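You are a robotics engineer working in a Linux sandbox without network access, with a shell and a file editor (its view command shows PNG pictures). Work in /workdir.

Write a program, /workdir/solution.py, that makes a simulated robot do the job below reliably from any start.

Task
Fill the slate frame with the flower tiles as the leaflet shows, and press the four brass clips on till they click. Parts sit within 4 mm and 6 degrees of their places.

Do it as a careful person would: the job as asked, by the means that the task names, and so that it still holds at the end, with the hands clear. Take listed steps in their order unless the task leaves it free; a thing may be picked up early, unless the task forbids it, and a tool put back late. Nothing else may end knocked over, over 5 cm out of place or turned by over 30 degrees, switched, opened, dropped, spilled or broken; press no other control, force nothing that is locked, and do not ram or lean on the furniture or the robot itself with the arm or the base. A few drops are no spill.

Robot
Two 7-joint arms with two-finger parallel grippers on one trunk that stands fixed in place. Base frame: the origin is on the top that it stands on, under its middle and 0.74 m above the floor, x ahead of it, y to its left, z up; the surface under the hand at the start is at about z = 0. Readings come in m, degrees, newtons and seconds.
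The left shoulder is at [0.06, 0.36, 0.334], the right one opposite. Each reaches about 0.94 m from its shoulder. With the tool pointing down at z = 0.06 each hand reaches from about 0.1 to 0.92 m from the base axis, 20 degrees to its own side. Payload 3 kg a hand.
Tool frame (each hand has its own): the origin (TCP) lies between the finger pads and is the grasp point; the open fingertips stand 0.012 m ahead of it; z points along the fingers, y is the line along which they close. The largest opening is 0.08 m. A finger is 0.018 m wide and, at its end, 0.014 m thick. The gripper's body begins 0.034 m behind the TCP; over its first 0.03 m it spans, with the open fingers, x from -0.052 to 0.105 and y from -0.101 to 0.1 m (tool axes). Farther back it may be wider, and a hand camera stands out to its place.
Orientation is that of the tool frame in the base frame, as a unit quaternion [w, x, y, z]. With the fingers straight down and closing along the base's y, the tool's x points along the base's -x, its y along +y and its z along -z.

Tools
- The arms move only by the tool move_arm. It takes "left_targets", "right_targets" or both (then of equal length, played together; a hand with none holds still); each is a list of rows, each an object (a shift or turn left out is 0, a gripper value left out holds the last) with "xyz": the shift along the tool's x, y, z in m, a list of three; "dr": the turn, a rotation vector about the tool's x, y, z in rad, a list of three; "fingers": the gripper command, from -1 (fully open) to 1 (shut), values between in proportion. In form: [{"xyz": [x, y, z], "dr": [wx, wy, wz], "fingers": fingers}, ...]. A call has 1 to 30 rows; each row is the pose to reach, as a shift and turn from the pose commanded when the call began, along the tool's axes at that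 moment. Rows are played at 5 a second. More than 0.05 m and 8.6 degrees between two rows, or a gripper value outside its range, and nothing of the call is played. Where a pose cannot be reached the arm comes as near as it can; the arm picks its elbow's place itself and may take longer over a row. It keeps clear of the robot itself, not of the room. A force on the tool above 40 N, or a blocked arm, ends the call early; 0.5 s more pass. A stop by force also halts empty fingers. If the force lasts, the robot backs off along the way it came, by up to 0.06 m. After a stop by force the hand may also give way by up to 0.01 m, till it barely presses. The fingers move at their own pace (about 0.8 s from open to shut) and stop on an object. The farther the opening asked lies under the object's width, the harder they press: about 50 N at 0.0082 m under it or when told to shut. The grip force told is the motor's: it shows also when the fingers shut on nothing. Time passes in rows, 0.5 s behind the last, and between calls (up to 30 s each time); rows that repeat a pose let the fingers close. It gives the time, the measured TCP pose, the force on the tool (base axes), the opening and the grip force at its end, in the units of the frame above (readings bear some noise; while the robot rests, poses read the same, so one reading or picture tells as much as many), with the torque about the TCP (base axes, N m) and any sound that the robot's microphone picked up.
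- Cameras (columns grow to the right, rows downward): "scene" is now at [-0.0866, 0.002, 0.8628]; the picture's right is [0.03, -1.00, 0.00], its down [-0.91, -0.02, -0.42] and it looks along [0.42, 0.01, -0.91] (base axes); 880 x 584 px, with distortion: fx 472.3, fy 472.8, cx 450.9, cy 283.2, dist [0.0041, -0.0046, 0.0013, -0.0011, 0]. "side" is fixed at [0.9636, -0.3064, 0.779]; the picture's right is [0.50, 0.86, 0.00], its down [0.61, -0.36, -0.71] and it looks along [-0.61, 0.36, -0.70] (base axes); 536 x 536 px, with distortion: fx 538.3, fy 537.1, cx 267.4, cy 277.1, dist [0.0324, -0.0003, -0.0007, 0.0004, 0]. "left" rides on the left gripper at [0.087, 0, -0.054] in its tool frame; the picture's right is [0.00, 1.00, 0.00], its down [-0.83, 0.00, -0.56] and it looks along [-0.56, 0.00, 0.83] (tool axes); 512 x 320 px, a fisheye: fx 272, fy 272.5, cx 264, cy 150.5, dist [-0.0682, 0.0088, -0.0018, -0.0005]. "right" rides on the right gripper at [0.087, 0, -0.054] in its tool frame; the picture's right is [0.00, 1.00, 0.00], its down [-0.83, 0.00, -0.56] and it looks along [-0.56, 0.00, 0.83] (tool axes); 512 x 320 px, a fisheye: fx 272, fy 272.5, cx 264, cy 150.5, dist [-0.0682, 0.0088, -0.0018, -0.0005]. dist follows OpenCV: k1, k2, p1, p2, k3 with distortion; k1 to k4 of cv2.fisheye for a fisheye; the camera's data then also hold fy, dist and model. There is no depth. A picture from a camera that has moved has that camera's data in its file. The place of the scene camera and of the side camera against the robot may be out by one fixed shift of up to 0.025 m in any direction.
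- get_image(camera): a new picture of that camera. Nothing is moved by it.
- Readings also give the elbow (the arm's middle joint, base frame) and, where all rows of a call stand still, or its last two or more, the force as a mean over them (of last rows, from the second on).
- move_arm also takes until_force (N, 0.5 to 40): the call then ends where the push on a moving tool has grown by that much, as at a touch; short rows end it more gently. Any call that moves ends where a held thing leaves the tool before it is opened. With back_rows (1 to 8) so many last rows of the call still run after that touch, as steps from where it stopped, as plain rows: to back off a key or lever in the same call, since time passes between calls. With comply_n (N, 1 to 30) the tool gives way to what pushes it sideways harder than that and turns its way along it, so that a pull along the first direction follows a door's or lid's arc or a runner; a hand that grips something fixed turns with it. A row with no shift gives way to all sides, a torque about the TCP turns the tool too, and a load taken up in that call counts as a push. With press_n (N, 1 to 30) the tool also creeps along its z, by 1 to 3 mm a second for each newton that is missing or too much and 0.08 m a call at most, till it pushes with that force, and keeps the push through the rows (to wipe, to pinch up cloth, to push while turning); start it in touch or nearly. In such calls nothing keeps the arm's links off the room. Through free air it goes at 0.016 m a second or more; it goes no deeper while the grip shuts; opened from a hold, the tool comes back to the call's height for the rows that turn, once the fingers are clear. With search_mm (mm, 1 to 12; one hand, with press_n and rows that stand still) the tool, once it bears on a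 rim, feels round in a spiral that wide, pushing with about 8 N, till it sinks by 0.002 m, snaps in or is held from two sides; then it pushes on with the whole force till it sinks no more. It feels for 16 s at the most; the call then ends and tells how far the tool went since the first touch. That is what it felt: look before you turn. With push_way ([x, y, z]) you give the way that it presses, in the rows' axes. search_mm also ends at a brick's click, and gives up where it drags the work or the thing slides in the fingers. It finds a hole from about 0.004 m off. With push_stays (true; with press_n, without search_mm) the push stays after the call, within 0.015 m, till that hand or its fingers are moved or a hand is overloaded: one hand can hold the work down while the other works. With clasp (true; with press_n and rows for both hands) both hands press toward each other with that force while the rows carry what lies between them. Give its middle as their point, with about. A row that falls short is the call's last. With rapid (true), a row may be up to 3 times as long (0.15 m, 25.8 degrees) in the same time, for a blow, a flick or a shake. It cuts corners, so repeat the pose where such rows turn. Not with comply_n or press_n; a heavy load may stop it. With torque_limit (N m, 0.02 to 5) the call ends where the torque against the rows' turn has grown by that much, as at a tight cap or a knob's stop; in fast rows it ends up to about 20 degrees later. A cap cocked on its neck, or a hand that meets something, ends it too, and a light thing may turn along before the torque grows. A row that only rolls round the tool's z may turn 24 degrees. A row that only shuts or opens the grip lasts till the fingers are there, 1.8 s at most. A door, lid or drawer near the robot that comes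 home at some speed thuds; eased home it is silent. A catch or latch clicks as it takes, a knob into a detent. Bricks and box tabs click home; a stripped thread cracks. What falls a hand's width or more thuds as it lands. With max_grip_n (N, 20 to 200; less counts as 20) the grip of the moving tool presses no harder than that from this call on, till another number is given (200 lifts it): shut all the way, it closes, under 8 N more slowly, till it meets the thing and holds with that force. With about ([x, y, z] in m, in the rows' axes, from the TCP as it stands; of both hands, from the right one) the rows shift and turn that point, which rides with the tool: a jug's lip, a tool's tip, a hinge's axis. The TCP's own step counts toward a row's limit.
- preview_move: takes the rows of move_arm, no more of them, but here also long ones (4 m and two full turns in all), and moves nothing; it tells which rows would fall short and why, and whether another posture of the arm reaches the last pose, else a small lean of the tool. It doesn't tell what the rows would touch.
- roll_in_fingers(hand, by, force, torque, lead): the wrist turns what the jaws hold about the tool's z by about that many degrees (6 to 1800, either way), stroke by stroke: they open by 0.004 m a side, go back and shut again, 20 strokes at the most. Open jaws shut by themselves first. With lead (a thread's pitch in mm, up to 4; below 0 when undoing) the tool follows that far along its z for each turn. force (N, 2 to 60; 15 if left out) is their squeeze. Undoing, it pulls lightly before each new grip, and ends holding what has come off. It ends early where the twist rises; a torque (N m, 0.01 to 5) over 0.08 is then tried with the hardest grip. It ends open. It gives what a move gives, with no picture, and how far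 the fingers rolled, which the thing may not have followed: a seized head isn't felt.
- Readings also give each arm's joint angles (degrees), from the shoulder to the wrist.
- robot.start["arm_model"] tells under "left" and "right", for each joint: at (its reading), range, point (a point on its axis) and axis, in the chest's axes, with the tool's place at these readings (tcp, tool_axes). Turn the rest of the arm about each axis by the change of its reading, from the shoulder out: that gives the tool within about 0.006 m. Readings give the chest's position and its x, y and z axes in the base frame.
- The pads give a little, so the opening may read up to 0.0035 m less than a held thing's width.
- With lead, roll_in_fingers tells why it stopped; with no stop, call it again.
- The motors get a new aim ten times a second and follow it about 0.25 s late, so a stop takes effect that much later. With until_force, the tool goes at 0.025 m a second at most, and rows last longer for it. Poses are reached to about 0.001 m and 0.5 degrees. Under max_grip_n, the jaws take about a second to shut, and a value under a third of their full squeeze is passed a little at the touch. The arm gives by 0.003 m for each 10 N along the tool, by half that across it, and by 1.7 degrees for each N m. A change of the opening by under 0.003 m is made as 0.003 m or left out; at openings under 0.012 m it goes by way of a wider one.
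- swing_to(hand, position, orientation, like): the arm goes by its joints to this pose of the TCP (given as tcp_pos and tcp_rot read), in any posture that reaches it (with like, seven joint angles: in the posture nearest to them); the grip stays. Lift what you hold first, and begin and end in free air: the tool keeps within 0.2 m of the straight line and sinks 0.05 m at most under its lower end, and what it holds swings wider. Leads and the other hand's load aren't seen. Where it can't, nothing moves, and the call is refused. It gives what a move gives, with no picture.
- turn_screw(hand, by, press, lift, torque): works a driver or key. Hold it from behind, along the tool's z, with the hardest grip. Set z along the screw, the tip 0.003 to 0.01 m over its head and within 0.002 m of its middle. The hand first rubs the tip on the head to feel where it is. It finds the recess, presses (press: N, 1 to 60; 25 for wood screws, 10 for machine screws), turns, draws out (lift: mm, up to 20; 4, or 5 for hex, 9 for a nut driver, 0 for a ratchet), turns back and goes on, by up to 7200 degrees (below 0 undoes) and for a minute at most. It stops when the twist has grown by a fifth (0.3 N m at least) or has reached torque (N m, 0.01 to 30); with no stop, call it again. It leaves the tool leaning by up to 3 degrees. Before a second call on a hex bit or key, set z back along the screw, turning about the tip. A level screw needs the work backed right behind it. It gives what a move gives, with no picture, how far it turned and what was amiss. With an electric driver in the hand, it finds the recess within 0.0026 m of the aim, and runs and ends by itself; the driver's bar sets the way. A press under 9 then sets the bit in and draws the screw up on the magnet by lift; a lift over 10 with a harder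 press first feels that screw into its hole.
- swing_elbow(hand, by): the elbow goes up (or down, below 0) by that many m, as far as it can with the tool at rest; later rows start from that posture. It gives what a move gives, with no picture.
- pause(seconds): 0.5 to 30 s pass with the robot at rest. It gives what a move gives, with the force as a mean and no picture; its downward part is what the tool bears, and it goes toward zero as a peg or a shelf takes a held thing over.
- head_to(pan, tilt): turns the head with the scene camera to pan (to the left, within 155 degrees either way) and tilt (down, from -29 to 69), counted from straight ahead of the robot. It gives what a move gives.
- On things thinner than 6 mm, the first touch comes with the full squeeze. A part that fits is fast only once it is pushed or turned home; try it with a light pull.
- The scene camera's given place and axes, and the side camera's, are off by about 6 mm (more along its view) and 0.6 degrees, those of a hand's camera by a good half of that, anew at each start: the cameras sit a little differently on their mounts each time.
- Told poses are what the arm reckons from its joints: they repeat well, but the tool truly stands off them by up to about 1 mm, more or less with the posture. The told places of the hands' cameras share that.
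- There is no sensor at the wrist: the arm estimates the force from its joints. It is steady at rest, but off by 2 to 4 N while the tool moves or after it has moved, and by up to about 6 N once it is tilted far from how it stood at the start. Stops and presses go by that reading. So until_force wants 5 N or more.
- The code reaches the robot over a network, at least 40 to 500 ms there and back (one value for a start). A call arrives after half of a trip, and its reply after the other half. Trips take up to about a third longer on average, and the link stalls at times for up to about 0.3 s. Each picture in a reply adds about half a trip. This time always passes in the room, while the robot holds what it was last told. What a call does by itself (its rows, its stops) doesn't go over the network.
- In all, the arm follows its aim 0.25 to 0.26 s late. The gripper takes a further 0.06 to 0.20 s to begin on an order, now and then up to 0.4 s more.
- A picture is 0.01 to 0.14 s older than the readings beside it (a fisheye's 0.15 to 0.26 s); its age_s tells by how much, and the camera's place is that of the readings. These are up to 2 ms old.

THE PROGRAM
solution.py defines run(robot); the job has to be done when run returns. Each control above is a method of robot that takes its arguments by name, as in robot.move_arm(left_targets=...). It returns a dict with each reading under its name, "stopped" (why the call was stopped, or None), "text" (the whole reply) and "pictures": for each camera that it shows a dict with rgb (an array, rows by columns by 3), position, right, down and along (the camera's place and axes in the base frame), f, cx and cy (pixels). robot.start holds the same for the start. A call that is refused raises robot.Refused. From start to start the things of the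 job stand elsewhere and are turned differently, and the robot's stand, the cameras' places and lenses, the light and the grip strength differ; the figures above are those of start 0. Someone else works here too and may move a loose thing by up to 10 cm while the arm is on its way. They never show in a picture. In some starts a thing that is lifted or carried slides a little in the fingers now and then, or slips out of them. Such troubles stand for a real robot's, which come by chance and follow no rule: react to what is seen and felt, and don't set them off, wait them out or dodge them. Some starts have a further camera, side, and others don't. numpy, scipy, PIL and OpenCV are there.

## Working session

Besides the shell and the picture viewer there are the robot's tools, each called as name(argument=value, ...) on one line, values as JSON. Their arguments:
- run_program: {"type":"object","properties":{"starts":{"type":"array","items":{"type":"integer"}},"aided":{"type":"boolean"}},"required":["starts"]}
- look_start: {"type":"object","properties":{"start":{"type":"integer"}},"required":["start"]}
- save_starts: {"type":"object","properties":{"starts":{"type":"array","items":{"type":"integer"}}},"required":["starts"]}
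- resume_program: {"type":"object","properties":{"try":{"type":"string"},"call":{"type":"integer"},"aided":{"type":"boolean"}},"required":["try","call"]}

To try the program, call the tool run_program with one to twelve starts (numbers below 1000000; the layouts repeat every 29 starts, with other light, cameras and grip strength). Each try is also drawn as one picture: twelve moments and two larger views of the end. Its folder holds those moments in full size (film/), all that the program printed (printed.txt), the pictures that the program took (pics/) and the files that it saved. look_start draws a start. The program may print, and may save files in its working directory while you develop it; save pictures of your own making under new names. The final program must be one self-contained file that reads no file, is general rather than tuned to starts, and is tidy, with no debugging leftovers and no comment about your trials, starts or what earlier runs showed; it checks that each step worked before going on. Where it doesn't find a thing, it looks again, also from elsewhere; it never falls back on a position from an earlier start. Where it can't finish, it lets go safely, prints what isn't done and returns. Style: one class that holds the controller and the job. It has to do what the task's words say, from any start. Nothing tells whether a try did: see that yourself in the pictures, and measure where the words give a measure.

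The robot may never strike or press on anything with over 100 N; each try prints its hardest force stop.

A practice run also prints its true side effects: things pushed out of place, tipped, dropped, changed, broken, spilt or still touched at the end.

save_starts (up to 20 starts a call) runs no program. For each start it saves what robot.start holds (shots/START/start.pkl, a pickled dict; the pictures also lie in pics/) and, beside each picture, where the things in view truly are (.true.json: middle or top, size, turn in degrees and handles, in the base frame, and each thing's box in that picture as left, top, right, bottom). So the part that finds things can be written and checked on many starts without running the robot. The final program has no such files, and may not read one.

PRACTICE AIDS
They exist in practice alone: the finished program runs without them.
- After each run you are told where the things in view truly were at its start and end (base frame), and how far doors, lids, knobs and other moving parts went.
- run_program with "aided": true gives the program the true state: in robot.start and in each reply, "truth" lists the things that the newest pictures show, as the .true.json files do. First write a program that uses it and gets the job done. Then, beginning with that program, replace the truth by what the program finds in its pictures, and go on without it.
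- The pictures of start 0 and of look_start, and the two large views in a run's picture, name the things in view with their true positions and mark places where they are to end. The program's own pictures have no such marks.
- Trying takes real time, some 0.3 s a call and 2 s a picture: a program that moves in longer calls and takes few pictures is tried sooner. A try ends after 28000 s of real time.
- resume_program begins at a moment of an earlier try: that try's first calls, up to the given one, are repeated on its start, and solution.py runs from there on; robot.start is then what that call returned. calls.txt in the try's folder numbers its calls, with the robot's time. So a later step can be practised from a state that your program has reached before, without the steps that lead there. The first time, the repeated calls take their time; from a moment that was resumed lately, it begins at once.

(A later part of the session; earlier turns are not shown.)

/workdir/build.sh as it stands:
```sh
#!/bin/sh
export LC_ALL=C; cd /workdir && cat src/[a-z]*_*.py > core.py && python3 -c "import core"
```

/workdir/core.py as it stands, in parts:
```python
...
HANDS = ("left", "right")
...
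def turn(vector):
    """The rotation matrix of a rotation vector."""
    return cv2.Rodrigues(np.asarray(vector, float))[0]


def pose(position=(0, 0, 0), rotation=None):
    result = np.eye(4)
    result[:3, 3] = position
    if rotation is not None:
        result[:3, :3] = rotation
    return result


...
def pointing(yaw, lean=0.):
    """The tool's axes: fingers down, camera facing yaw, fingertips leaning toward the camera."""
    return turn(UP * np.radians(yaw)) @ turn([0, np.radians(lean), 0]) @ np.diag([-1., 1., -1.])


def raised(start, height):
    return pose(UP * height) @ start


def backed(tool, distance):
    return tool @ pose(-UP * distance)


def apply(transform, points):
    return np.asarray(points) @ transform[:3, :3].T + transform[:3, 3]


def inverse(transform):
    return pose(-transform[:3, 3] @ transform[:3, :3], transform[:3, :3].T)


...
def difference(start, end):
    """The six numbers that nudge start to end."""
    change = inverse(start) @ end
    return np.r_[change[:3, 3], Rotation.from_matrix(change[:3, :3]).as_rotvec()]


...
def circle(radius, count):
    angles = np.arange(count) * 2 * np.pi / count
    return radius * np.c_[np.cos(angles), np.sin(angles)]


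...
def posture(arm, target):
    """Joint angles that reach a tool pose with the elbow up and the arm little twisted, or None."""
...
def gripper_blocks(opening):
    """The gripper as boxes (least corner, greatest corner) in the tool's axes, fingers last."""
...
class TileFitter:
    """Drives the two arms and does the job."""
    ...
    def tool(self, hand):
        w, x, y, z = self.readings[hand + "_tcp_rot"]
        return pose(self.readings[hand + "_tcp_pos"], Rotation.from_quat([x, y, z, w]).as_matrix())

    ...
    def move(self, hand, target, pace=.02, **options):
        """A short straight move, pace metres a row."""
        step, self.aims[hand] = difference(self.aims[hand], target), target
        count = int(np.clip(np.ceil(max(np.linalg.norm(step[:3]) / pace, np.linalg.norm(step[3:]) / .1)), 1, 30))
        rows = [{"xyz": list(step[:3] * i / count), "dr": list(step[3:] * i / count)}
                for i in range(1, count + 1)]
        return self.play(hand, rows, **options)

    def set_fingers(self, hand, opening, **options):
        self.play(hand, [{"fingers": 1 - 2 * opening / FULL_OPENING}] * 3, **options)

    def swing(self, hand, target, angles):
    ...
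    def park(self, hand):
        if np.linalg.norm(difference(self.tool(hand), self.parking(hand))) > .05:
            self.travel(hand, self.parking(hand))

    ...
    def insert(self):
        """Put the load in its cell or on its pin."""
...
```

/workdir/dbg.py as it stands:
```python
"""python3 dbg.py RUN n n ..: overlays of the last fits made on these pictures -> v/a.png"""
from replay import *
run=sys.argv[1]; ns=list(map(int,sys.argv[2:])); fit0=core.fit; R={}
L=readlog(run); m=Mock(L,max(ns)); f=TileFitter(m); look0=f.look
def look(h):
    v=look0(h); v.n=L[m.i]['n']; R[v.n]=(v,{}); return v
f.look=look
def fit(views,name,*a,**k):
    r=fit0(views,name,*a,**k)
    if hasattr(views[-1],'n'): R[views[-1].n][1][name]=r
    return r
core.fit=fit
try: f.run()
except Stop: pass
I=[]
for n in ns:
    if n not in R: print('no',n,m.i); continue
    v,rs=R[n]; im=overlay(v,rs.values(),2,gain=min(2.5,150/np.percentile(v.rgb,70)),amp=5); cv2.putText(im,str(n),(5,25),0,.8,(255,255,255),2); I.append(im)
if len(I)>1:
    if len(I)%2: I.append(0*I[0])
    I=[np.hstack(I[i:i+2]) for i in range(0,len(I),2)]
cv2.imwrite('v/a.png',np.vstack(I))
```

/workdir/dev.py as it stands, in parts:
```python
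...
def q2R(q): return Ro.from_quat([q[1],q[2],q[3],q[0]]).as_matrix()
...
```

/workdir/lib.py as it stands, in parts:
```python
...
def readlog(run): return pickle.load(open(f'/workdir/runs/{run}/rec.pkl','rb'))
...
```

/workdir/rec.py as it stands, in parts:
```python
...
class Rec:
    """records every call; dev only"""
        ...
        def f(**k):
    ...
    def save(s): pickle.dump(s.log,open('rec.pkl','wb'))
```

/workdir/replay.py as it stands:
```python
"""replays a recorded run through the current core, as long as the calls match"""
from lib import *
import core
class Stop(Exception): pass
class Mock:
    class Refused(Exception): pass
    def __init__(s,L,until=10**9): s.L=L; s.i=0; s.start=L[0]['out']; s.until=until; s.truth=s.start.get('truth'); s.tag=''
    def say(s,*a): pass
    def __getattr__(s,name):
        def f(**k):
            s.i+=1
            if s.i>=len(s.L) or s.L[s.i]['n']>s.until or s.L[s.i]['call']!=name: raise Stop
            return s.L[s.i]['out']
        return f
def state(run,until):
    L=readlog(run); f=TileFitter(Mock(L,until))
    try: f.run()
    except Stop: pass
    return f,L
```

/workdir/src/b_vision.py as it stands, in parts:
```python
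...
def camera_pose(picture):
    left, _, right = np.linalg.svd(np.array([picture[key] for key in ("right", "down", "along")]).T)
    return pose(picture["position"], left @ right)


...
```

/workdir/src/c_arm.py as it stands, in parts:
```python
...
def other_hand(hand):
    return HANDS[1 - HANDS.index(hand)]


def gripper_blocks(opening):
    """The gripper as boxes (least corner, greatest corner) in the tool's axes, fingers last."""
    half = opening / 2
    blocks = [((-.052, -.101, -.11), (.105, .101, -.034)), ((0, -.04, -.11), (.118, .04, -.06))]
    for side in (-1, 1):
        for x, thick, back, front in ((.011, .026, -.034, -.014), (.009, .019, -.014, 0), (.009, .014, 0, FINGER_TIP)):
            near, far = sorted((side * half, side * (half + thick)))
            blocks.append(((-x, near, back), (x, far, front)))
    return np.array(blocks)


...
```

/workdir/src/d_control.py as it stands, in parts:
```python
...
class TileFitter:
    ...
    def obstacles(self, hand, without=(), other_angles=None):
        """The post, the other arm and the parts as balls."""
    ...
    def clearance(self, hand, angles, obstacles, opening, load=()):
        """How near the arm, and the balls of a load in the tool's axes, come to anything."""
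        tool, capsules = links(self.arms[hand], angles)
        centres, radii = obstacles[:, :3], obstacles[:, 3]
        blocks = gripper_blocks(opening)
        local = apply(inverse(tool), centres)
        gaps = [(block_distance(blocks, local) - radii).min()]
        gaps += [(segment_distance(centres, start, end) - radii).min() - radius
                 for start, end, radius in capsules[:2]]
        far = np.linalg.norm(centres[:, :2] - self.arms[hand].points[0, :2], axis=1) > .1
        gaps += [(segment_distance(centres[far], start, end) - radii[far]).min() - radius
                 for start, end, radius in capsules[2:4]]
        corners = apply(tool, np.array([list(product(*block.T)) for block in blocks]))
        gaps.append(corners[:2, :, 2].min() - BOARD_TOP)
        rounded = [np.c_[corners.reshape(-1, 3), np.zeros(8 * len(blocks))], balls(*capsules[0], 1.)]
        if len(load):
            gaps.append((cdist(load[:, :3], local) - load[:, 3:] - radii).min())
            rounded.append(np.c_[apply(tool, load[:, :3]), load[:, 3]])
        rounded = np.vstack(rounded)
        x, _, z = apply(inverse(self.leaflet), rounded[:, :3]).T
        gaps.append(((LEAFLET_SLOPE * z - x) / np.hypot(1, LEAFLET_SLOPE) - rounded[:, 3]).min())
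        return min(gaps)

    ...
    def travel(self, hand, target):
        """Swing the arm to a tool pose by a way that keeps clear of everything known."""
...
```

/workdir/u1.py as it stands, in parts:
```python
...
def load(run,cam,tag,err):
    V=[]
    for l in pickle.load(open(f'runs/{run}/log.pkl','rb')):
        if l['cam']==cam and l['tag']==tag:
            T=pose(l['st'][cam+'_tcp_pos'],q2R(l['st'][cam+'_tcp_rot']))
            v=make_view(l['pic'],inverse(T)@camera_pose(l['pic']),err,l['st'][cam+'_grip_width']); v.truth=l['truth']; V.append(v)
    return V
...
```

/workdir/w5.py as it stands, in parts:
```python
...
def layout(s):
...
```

```bash
cd /workdir
cp solution.py wrapper.py; cat > solution.py <<'E'
import sys; sys.path.insert(0,'/workdir')
from lib import *
from rec import Rec
def run(robot):
    r=Rec(robot); f=TileFitter(r)
    for h in HANDS: f.move(h,raised(f.tool(h),max(0,.34-f.tool(h)[2,3])),.04)
    f.park('left'); h='right'; C=camera_pose(robot.start['pictures']['side']); a=C[:3,2]; d=C[:3,1]
    f.set_fingers(h,.044)
    for roll in (0,90,180,270):
        z=d; y=turn(z*np.radians(roll))@a; R=np.c_[np.cross(y,z),y,z]; T=pose(C[:3,3]+.52*a+.09*d,R)
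        q=posture(f.arms[h],T); print(roll,T[:3,3],None if q is None else np.degrees(q))
        if q is None: continue
        try: f.swing(h,T,q)
        except Setback as e: print(e); continue
        r.get_image(camera='side')
    r.save()
E
```

```text
(no output)
```

run_program(starts=[0], aided=true)

```text
start 0: the program ran to its end; ended at 21 s after 12 calls; force stops 0; side effects: none; picture: runs/017_start0/film.png
truly, at the start (base frame, m): slate frame middle [0.32, -0.07, 0.028], turned -90.0 degrees; green flower tile middle [0.246, -0.388, 0.028], turned 119.0 degrees; yellow flower tile middle [0.369, 0.125, 0.026], turned -125.0 degrees; blue flower tile middle [0.324, -0.281, 0.028], turned 29.0 degrees; pink flower tile middle [0.245, 0.289, 0.026], turned 37.0 degrees; red flower tile middle [0.169, -0.217, 0.019], turned -114.0 degrees; teal flower tile middle [0.385, 0.343, 0.028], turned -144.0 degrees; orange flower tile middle [0.177, -0.075, 0.021], turned 137.0 degrees; purple flower tile middle [0.499, -0.325, 0.028], turned 143.0 degrees; brass clip middle [0.441, -0.108, 0.02], turned -125.0 degrees; brass clip middle [0.51, -0.005, 0.02], turned -92.0 degrees; brass clip middle [0.501, -0.223, 0.02], turned 124.0 degrees; brass clip middle [0.503, -0.105, 0.02], turned -64.0 degrees; tile panel leaflet middle [0.652, -0.07, 0.133], turned -90.0 degrees; rubber stamp middle [0.848, -0.26, 0.179], turned -90.0 degrees; delivery note middle [0.883, -0.48, 0.14], its own corners [[0.809, -0.585, 0.14], [0.957, -0.585, 0.14], [0.957, -0.375, 0.14], [0.809, -0.375, 0.14]], 100% lying open
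truly, at the end (base frame, m): slate frame middle [0.32, -0.07, 0.028], turned -90.0 degrees; green flower tile middle [0.246, -0.388, 0.028], turned 119.0 degrees; yellow flower tile middle [0.369, 0.125, 0.026], turned -125.0 degrees; blue flower tile middle [0.324, -0.281, 0.028], turned 29.0 degrees; pink flower tile middle [0.245, 0.289, 0.026], turned 37.0 degrees; red flower tile middle [0.169, -0.217, 0.019], turned -114.0 degrees; teal flower tile middle [0.385, 0.343, 0.028], turned -144.0 degrees; orange flower tile middle [0.177, -0.075, 0.021], turned 137.0 degrees; purple flower tile middle [0.499, -0.325, 0.028], turned 143.0 degrees; brass clip middle [0.441, -0.108, 0.02], turned -125.0 degrees; brass clip middle [0.51, -0.005, 0.02], turned -92.0 degrees; brass clip middle [0.501, -0.223, 0.02], turned 124.0 degrees; brass clip middle [0.503, -0.105, 0.02], turned -64.0 degrees; rubber stamp middle [0.848, -0.26, 0.179], turned -90.0 degrees; ink pad middle [0.888, -0.17, 0.147], turned 0.0 degrees; tile panel leaflet middle [0.652, -0.07, 0.133], turned -90.0 degrees
0 [ 0.7  -0.15  0.35] [ 34.12  11.41 -11.42 110.62 -53.37  41.92  -0.12]
90 [ 0.7  -0.15  0.35] [ 34.14  11.43 -11.44 110.61 -53.37  41.92  89.89]
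180 [ 0.7  -0.15  0.35] [  34.15   11.44  -11.45  110.58  -53.35   41.93 -180.13]
270 [ 0.7  -0.15  0.35] [ 34.13  11.42 -11.43 110.59 -53.36  41.92 -90.14]
```

```bash
cd /workdir && cat > w6.py <<'E'
from lib import *
L=readlog('017_start0'); I=[]
for l in L:
    if l['call']=='get_image':
        p=l['out']['pictures']['side']; st=l['st']; T=pose(st['right_tcp_pos'],q2R(st['right_tcp_rot'])); C=camera_pose(p)
        im=cv2.resize(p['rgb'],None,fx=2,fy=2,interpolation=cv2.INTER_CUBIC)[:,:,::-1].copy()
        def pr(P):
            q=apply(inverse(C)@T,P); u=q[:,:2]/q[:,2:]; u=u*(1+p['dist'][0]*(u**2).sum(1))[:,None]; return ((u*p['f']+[p['cx'],p['cy']])*2).astype(int)
        k=0 if abs((inverse(C)@T)[2,1])>.7 else 1
        for b in gripper_blocks(.044):
            P=np.zeros((4,3)); P[:,k]=b[[0,1,1,0],k]; P[:,2]=b[[0,0,1,1],2]; cv2.polylines(im,[pr(P)],True,(0,0,255),1)
        for z in np.arange(-.24,.03,.02):
            for x in np.arange(-.12,.13,.02):
                P=np.zeros((1,3)); P[0,k]=x; P[0,2]=z; cv2.circle(im,tuple(pr(P)[0]),2,(0,200,0),-1)
        I.append(im[130:880,180:900])
cv2.imwrite('v/a.png',np.vstack([np.hstack(I[:2]),np.hstack(I[2:])]))
E
python3 w6.py
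```

```text
(no output)
```

View /workdir/v/a.png

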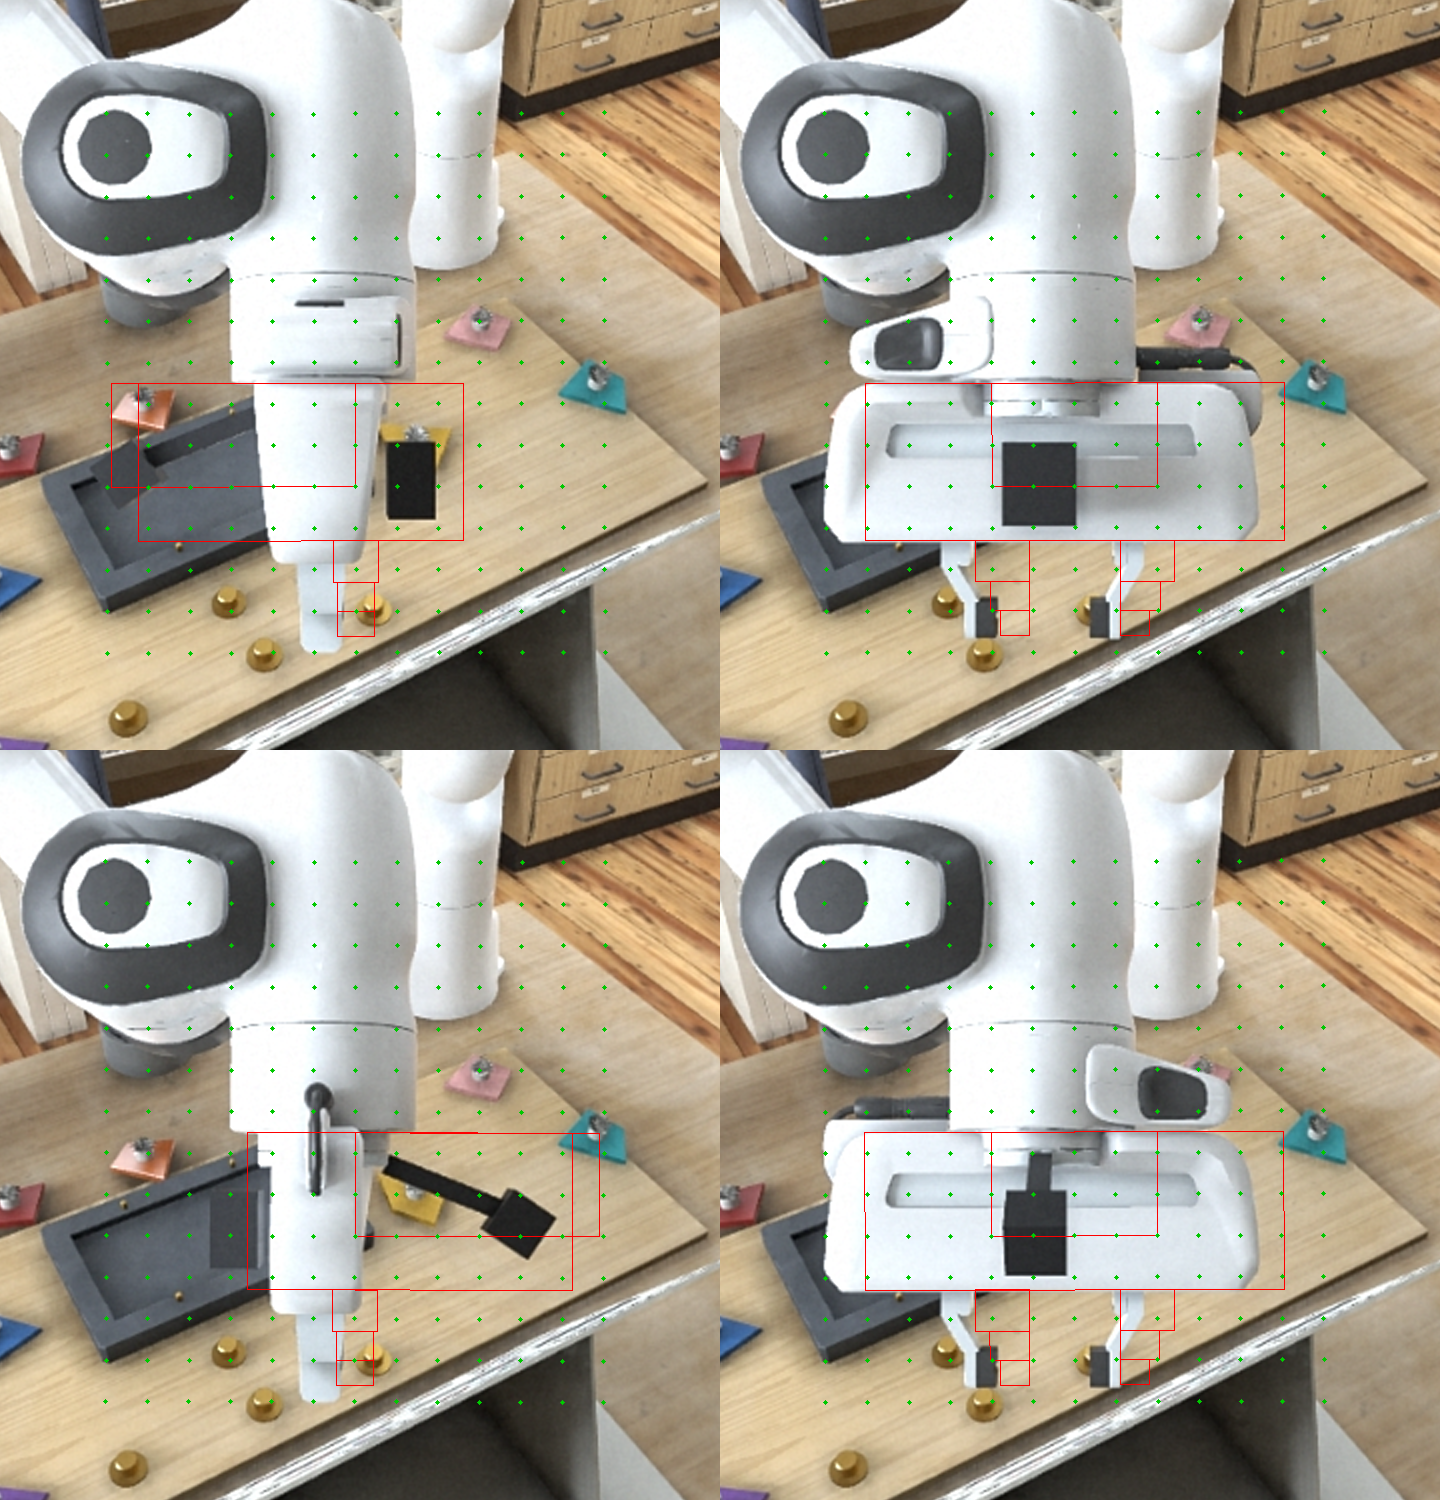

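```bash
cd /workdir && python3 - <<'E'
p='src/c_arm.py'; s=open(p).read()
s=s.replace('''    """The gripper as boxes (least corner, greatest corner) in the tool's axes, fingers last."""
    half = opening / 2
    blocks = [((-.052, -.101, -.11), (.105, .101, -.034)), ((0, -.04, -.11), (.118, .04, -.06))]
''','''    """The gripper as boxes (least corner, greatest corner) in the tool's axes; the fingers come last."""
    half = opening / 2
    blocks = [((-.023, -.103, -.06), (.023, .103, -.034)), ((-.032, -.107, -.125), (.032, .107, -.06)),
              ((-.054, -.019, -.084), (0, .019, -.043)), ((0, -.017, -.105), (.116, .017, -.048))]
''')
open(p,'w').write(s)
p='src/d_control.py'; s=open(p).read()
s=s.replace('corners[:2, :, 2].min()','corners[:-6, :, 2].min()')
open(p,'w').write(s)
E
./build.sh
cat > solution.py <<'E'
import sys; sys.path.insert(0,'/workdir')
from lib import *
def run(robot):
    f=TileFitter(robot); out=[]
    for h in HANDS: f.move(h,raised(f.tool(h),max(0,.34-f.tool(h)[2,3])),.04)
    for h in ('right','left'):
        f.park(other_hand(h)); f.travel(h,pose([.38,-.1,.15],pointing(0)))
        for p in ((.177,-.392),(.185,-.311),(.181,-.449),(.196,-.290)):
            for lean in ((30,42,52) if h=='right' else (-25,-12,0,15,30,42,52)):
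                for yaw in (range(-105,106,15) if h=='right' else range(-180,180,15)):
                    T=backed(pose([*p,.031],pointing(yaw,lean)),.004); q=posture(f.arms[h],T)
                    if h=='left' and q is None: continue
                    d=difference(f.tool(h),T)
                    t=robot.preview_move(**{h+'_targets':[{'xyz':list(d[:3]),'dr':list(d[3:])}]})['text']
                    out.append((h,p,lean,yaw,q,None if q is None else f.clearance(h,q,f.obstacles(h),.044),t))
    pickle.dump(out,open('orc.pkl','wb'))
E
```

```text
(no output)
```

run_program(starts=[3], aided=true)

```text
start 3: the program ran to its end; ended at 57 s after 611 calls; force stops 0; side effects: none; picture: runs/018_start3/film.png
truly, at the start (base frame, m): slate frame middle [0.32, -0.02, 0.028], turned -90.0 degrees; green flower tile middle [0.259, -0.389, 0.028], turned 22.0 degrees; yellow flower tile middle [0.369, 0.175, 0.026], turned -125.0 degrees; blue flower tile middle [0.363, -0.224, 0.028], turned 0.0 degrees; pink flower tile middle [0.239, 0.379, 0.026], turned 48.0 degrees; red flower tile middle [0.245, -0.211, 0.026], turned -142.0 degrees; teal flower tile middle [0.472, 0.266, 0.028], turned -11.0 degrees; orange flower tile middle [0.182, -0.026, 0.014], turned 79.0 degrees; purple flower tile middle [0.376, -0.427, 0.028], turned 164.0 degrees; brass clip middle [0.497, -0.234, 0.02], turned 174.0 degrees; brass clip middle [0.44, -0.016, 0.02], turned 151.0 degrees; brass clip middle [0.501, 0.108, 0.02], turned 176.0 degrees; brass clip middle [0.489, -0.175, 0.02], turned 34.0 degrees; tile panel leaflet middle [0.652, -0.02, 0.133], turned -90.0 degrees; rubber stamp middle [0.848, -0.21, 0.179], turned -90.0 degrees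; panel ware board middle [0.375, -0.02, 0.006], turned -90.0 degrees
truly, at the end (base frame, m): slate frame middle [0.32, -0.02, 0.028], turned -90.0 degrees; green flower tile middle [0.259, -0.389, 0.028], turned 22.0 degrees; yellow flower tile middle [0.369, 0.175, 0.026], turned -125.0 degrees; blue flower tile middle [0.363, -0.224, 0.028], turned 0.0 degrees; pink flower tile middle [0.239, 0.379, 0.026], turned 48.0 degrees; red flower tile middle [0.245, -0.211, 0.026], turned -142.0 degrees; teal flower tile middle [0.472, 0.266, 0.028], turned -11.0 degrees; orange flower tile middle [0.182, -0.026, 0.014], turned 79.0 degrees; purple flower tile middle [0.376, -0.427, 0.028], turned 164.0 degrees; brass clip middle [0.497, -0.234, 0.02], turned 174.0 degrees; brass clip middle [0.44, -0.016, 0.02], turned 151.0 degrees; brass clip middle [0.501, 0.108, 0.02], turned 176.0 degrees; brass clip middle [0.489, -0.175, 0.02], turned 34.0 degrees; panel ware board middle [0.375, -0.02, 0.006], turned -90.0 degrees; tile panel leaflet middle [0.652, -0.02, 0.133], turned -90.0 degrees
```

```bash
cd /workdir && cat > w7.py <<'E'
import pickle,glob,numpy as np,collections
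o=pickle.load(open(sorted(glob.glob('runs/*/orc.pkl'))[-1],'rb')); D=collections.defaultdict(list)
for h,p,lean,yaw,q,c,t in o:
    ok='Y' if 'every row is in reach' in t else 'y' if 'another posture of the arm reaches' in t else '.'
    D[h,p,lean].append('%d:%s%s'%(yaw,ok,'' if c is None else '%d'%(c*1e3)))
for k,v in D.items(): print(k[0][0],k[1],k[2],' '.join(v))
print(o[3][-1]); print(o[22][-1])
E
python3 w7.py
```

```text
r (0.177, -0.392) 30 -105:. -90:. -75:. -60:. -45:. -30:. -15:. 0:. 15:. 30:. 45:. 60:. 75:. 90:. 105:.
r (0.177, -0.392) 42 -105:. -90:. -75:. -60:. -45:. -30:. -15:. 0:. 15:. 30:. 45:. 60:. 75:. 90:. 105:.
r (0.177, -0.392) 52 -105:. -90:. -75:.5 -60:.5 -45:.5 -30:Y5 -15:Y5 0:Y5 15:.5 30:.5 45:.5 60:. 75:. 90:. 105:.
r (0.185, -0.311) 30 -105:. -90:. -75:. -60:. -45:. -30:. -15:. 0:. 15:. 30:. 45:. 60:. 75:. 90:. 105:.
r (0.185, -0.311) 42 -105:. -90:. -75:. -60:. -45:. -30:. -15:. 0:.17 15:.17 30:.17 45:.17 60:. 75:. 90:. 105:.
r (0.185, -0.311) 52 -105:. -90:. -75:. -60:. -45:.5 -30:.5 -15:.5 0:Y5 15:Y5 30:Y5 45:Y5 60:.5 75:.5 90:.5 105:.
r (0.181, -0.449) 30 -105:. -90:y -75:y -60:. -45:. -30:. -15:. 0:y 15:y 30:. 45:. 60:. 75:. 90:. 105:.
r (0.181, -0.449) 42 -105:. -90:y -75:Y17 -60:Y17 -45:Y17 -30:Y17 -15:Y17 0:Y17 15:Y17 30:. 45:. 60:. 75:. 90:. 105:.
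r (0.181, -0.449) 52 -105:.5 -90:y5 -75:Y5 -60:Y5 -45:Y5 -30:Y5 -15:Y5 0:Y5 15:Y5 30:.5 45:.0 60:. 75:. 90:. 105:.
r (0.196, -0.29) 30 -105:. -90:. -75:. -60:. -45:. -30:. -15:Y 0:. 15:. 30:. 45:. 60:. 75:Y 90:. 105:.
r (0.196, -0.29) 42 -105:. -90:. -75:. -60:. -45:. -30:Y -15:Y17 0:Y17 15:Y17 30:Y17 45:Y17 60:Y17 75:Y17 90:. 105:.
r (0.196, -0.29) 52 -105:. -90:. -75:. -60:.-4 -45:.5 -30:Y5 -15:Y5 0:Y5 15:Y5 30:Y5 45:Y5 60:Y5 75:Y5 90:.5 105:.5
l (0.177, -0.392) -25 -180:.-6 -165:.-1 -150:.0 -135:.-24 -120:.-50 -105:.-65 -90:.-70 -75:.-80 -60:.-77 -45:.-74 -30:.-100 -15:.-116 0:.-100 15:.-106
l (0.177, -0.392) -12 -180:.-36 -165:.-32 -150:.-28 -135:.-37 -120:.-62 -105:.-65 -90:.-70 -75:.-75 -60:.-59 -45:.-60 -30:.-66 -15:.-80 0:.-65 15:.-70 75:.-73 135:.-53 150:.-47 165:.-41
l (0.177, -0.392) 0 -180:.-54 -165:.-54 -150:.-54 -135:.-54 -120:.-69 -105:.-65 -90:.-69 -75:.-54 -60:.-54 -45:.-54 -30:.-65 -15:.-74 0:.-65 15:.-54 30:.-54 75:.-65 90:.-69 105:.-54 120:.-54 135:.-54 150:.-54 165:.-54
l (0.177, -0.392) 15 -180:.-70 -165:.-78 -150:.-82 -135:.-81 -30:.-56 -15:.-57 0:.-56 15:.-35 30:.-21 45:.-33 90:.-70 105:.-79 120:.-61 135:.-63 150:.-70 165:.-74
l (0.177, -0.392) 30 -180:.-103 -165:.-120 0:.-35 15:.-26 30:.-10 45:.-20 90:.-69 105:.-80 120:.-79 135:.-74 150:.-104 165:.-129
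l (0.177, -0.392) 42 -180:.-115 -165:.-137 15:.-10 30:.-2 45:.-11 90:.-69 105:.-80 120:.-80 135:.-77 150:.-103 165:.-130
l (0.177, -0.392) 52 -180:.-131 15:.5 30:.0 45:.-5 90:.-70 105:.-80 120:.-80 135:.-91 150:.-103 165:.-127
l (0.185, -0.311) -25 -180:y17 -165:Y17 -150:Y17 -135:Y17 -120:.15 -105:.-4 -90:.-30 -75:.-49 -60:.-54 -45:.-63 -30:.-79 -15:.-55 0:.-81 15:.-101 75:.-78 90:.-68 105:.-53 120:.-47 135:.-27 150:.-2 165:y11
l (0.185, -0.311) -12 -180:.0 -165:.1 -150:.0 -135:.-3 -120:.-7 -105:.-17 -90:.-43 -75:.-53 -60:.-54 -45:.-63 -30:.-57 -15:.-64 0:.-68 15:.-78 75:.-57 90:.-62 105:.-53 120:.-53 135:.-40 150:.-16 165:.-7
l (0.185, -0.311) 0 -180:.-44 -165:.-44 -150:.-44 -135:.-44 -120:.-44 -105:.-44 -90:.-55 -75:.-53 -60:.-54 -45:.-53 -30:.-44 -15:.-44 0:.-46 15:.-62 30:.-62 75:.-44 90:.-55 105:.-53 120:.-54 135:.-53 150:.-44 165:.-44
l (0.185, -0.311) 15 -180:.-67 -165:.-68 -150:.-65 -135:.-58 -120:.-55 -105:.-63 -90:.-62 -75:.-53 -60:.-53 -45:.-37 -30:.-15 -15:.-16 0:.-38 15:.-44 30:.-45 45:.-35 90:.-40 105:.-53 120:.-54 135:.-63 150:.-59 165:.-62
l (0.185, -0.311) 30 -180:.-85 -165:.-114 -150:.-111 -135:.-81 -120:.-81 -105:.-79 -90:.-69 -75:.-53 -60:.-44 -45:.-23 -30:.2 -15:.-8 0:.-20 15:.-20 30:.-21 45:.-18 90:.-26 105:.-46 120:.-54 135:.-63 150:.-80 165:.-62
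l (0.185, -0.311) 42 -180:.-85 -165:.-119 -150:.-114 -135:.-124 -30:.9 -15:.4 0:.0 15:.2 30:.1 45:.0 90:.-18 105:.-41 120:.-54 135:.-76 150:.-91 165:.-86
l (0.185, -0.311) 52 -180:.-97 -165:.-119 -150:.-115 -15:.5 0:Y5 15:Y5 30:Y5 45:Y5 135:.-96 150:.-81 165:.-80
l (0.181, -0.449) -25 -150:.-14 -135:.-33 -120:.-37 -105:.-47 -90:.-65 -75:.-46 -60:.-65 -45:.-84 -30:.-86 -15:.-104
l (0.181, -0.449) -12 -135:.-38 -120:.-37 -105:.-47 -90:.-46 -75:.-48 -60:.-56 -45:.-66 -30:.-72
l (0.181, -0.449) 15 30:.-26 90:.-51 105:.-46 120:.-55 135:.-65 150:.-76 165:.-85
l (0.181, -0.449) 30 30:.-11 45:.-30 90:.-65 105:.-54 120:.-72 135:.-99 150:.-102 165:.-111
l (0.181, -0.449) 42 30:.-3 45:.-24 90:.-66 105:.-68 120:.-74 135:.-112 150:.-118 165:.-121
l (0.181, -0.449) 52 30:.3 45:.-20 90:.-66 105:.-76 120:.-74 135:.-111 150:.-117 165:.-130
l (0.196, -0.29) -25 -180:y17 -165:Y17 -150:Y17 -135:Y17 -120:Y17 -105:Y17 -90:.-6 -75:.-27 -60:.-34 -45:.-41 -30:.-58 -15:.-50 0:.-57 15:.-78 75:.-63 90:.-55 105:.-41 120:.-33 135:.-20 150:.2 165:y17
l (0.196, -0.29) -12 -180:y14 -165:Y16 -150:Y16 -135:Y14 -120:Y10 -105:.4 -90:.-20 -75:.-34 -60:.-34 -45:.-41 -30:.-47 -15:.-50 0:.-57 15:.-61 30:.-63 75:.-42 90:.-48 105:.-37 120:.-34 135:.-31 150:.-11 165:y9
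l (0.196, -0.29) 0 -180:.-30 -165:.-30 -150:.-30 -135:.-30 -120:.-30 -105:.-30 -90:.-32 -75:.-37 -60:.-34 -45:.-38 -30:.-30 -15:.-30 0:.-30 15:.-42 30:.-43 75:.-30 90:.-32 105:.-37 120:.-34 135:.-38 150:.-30 165:.-30
l (0.196, -0.29) 15 -180:.-59 -165:.-64 -150:.-64 -135:.-59 -120:.-50 -105:.-40 -90:.-49 -75:.-37 -60:.-34 -45:.-29 -30:.-8 -15:.7 0:.-14 15:.-26 30:.-25 45:.-24 90:.-16 105:.-33 120:.-34 135:.-41 150:.-50 165:.-50
l (0.196, -0.29) 30 -180:.-63 -165:.-91 -150:.-102 -135:.-82 -120:.-70 -105:.-71 -90:.-60 -75:.-42 -60:.-32 -45:.-17 -30:.5 -15:Y14 0:.1 15:.-3 30:.-1 45:.-2 90:.-3 105:.-23 120:.-33 135:.-41 150:.-58 165:.-57
l (0.196, -0.29) 42 -180:.-66 -165:.-102 -150:.-125 -135:.-100 -120:.-100 -30:Y14 -15:Y17 0:Y17 15:Y17 30:Y17 45:Y17 90:.5 105:.-17 120:.-32 135:.-68 150:.-85 165:.-86
l (0.196, -0.29) 52 -180:.-96 -165:.-102 -150:.-127 -135:.-131 -15:Y5 0:Y5 15:Y5 30:Y5 45:Y5 135:.-89 150:.-90 165:.-81
right hand would fall short: row 1 (row 1: joint 4 at its end (1 is at the shoulder); short by 0.164 m and 29.0 degrees; no clear posture reaches the last pose from here)
right hand would fall short: row 1 (row 1: joint 4 at its end (1 is at the shoulder); short by 0.082 m and 9.0 degrees; no clear posture reaches the last pose from here; it does with the tool turned by [0.0, 15.0, 0.0] degrees about the base axes)
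```

```bash
cd /workdir && python3 - <<'E'
import pickle,glob,numpy as np
o=pickle.load(open('runs/018_start3/orc.pkl','rb'))
A=[(np.degrees(q[3]),abs(np.degrees(q[4])),abs(np.degrees(q[2])),np.degrees(q[5]),'every row is in reach' in t or 'another posture of the arm reaches' in t) for h,p,lean,yaw,q,c,t in o if h=='right' and q is not None]
for a in sorted(A,key=lambda a:a[1])[::2]: print('%.0f/%.0f/%.0f/%.0f%s'%(*a[:4],'Y' if a[4] else '.'),end='  ')
E
```

```text
166/0/0/50Y  168/2/1/43Y  164/3/1/52Y  171/4/1/41.  162/4/2/53Y  169/5/2/43Y  167/7/3/50Y  169/7/3/43Y  165/10/5/51Y  169/10/4/43Y  163/11/5/52Y  172/13/5/41.  168/14/6/49.  170/14/5/42Y  163/16/7/52Y  166/17/8/50.  167/18/8/49.  170/20/7/42Y  169/21/9/47.  171/22/7/41Y  165/24/10/50Y  166/26/11/49Y  169/27/12/47.  171/30/13/46.  171/30/13/46.  172/33/10/40Y  171/35/14/46.  171/36/15/46.  169/41/15/46.  171/48/15/45.  
```

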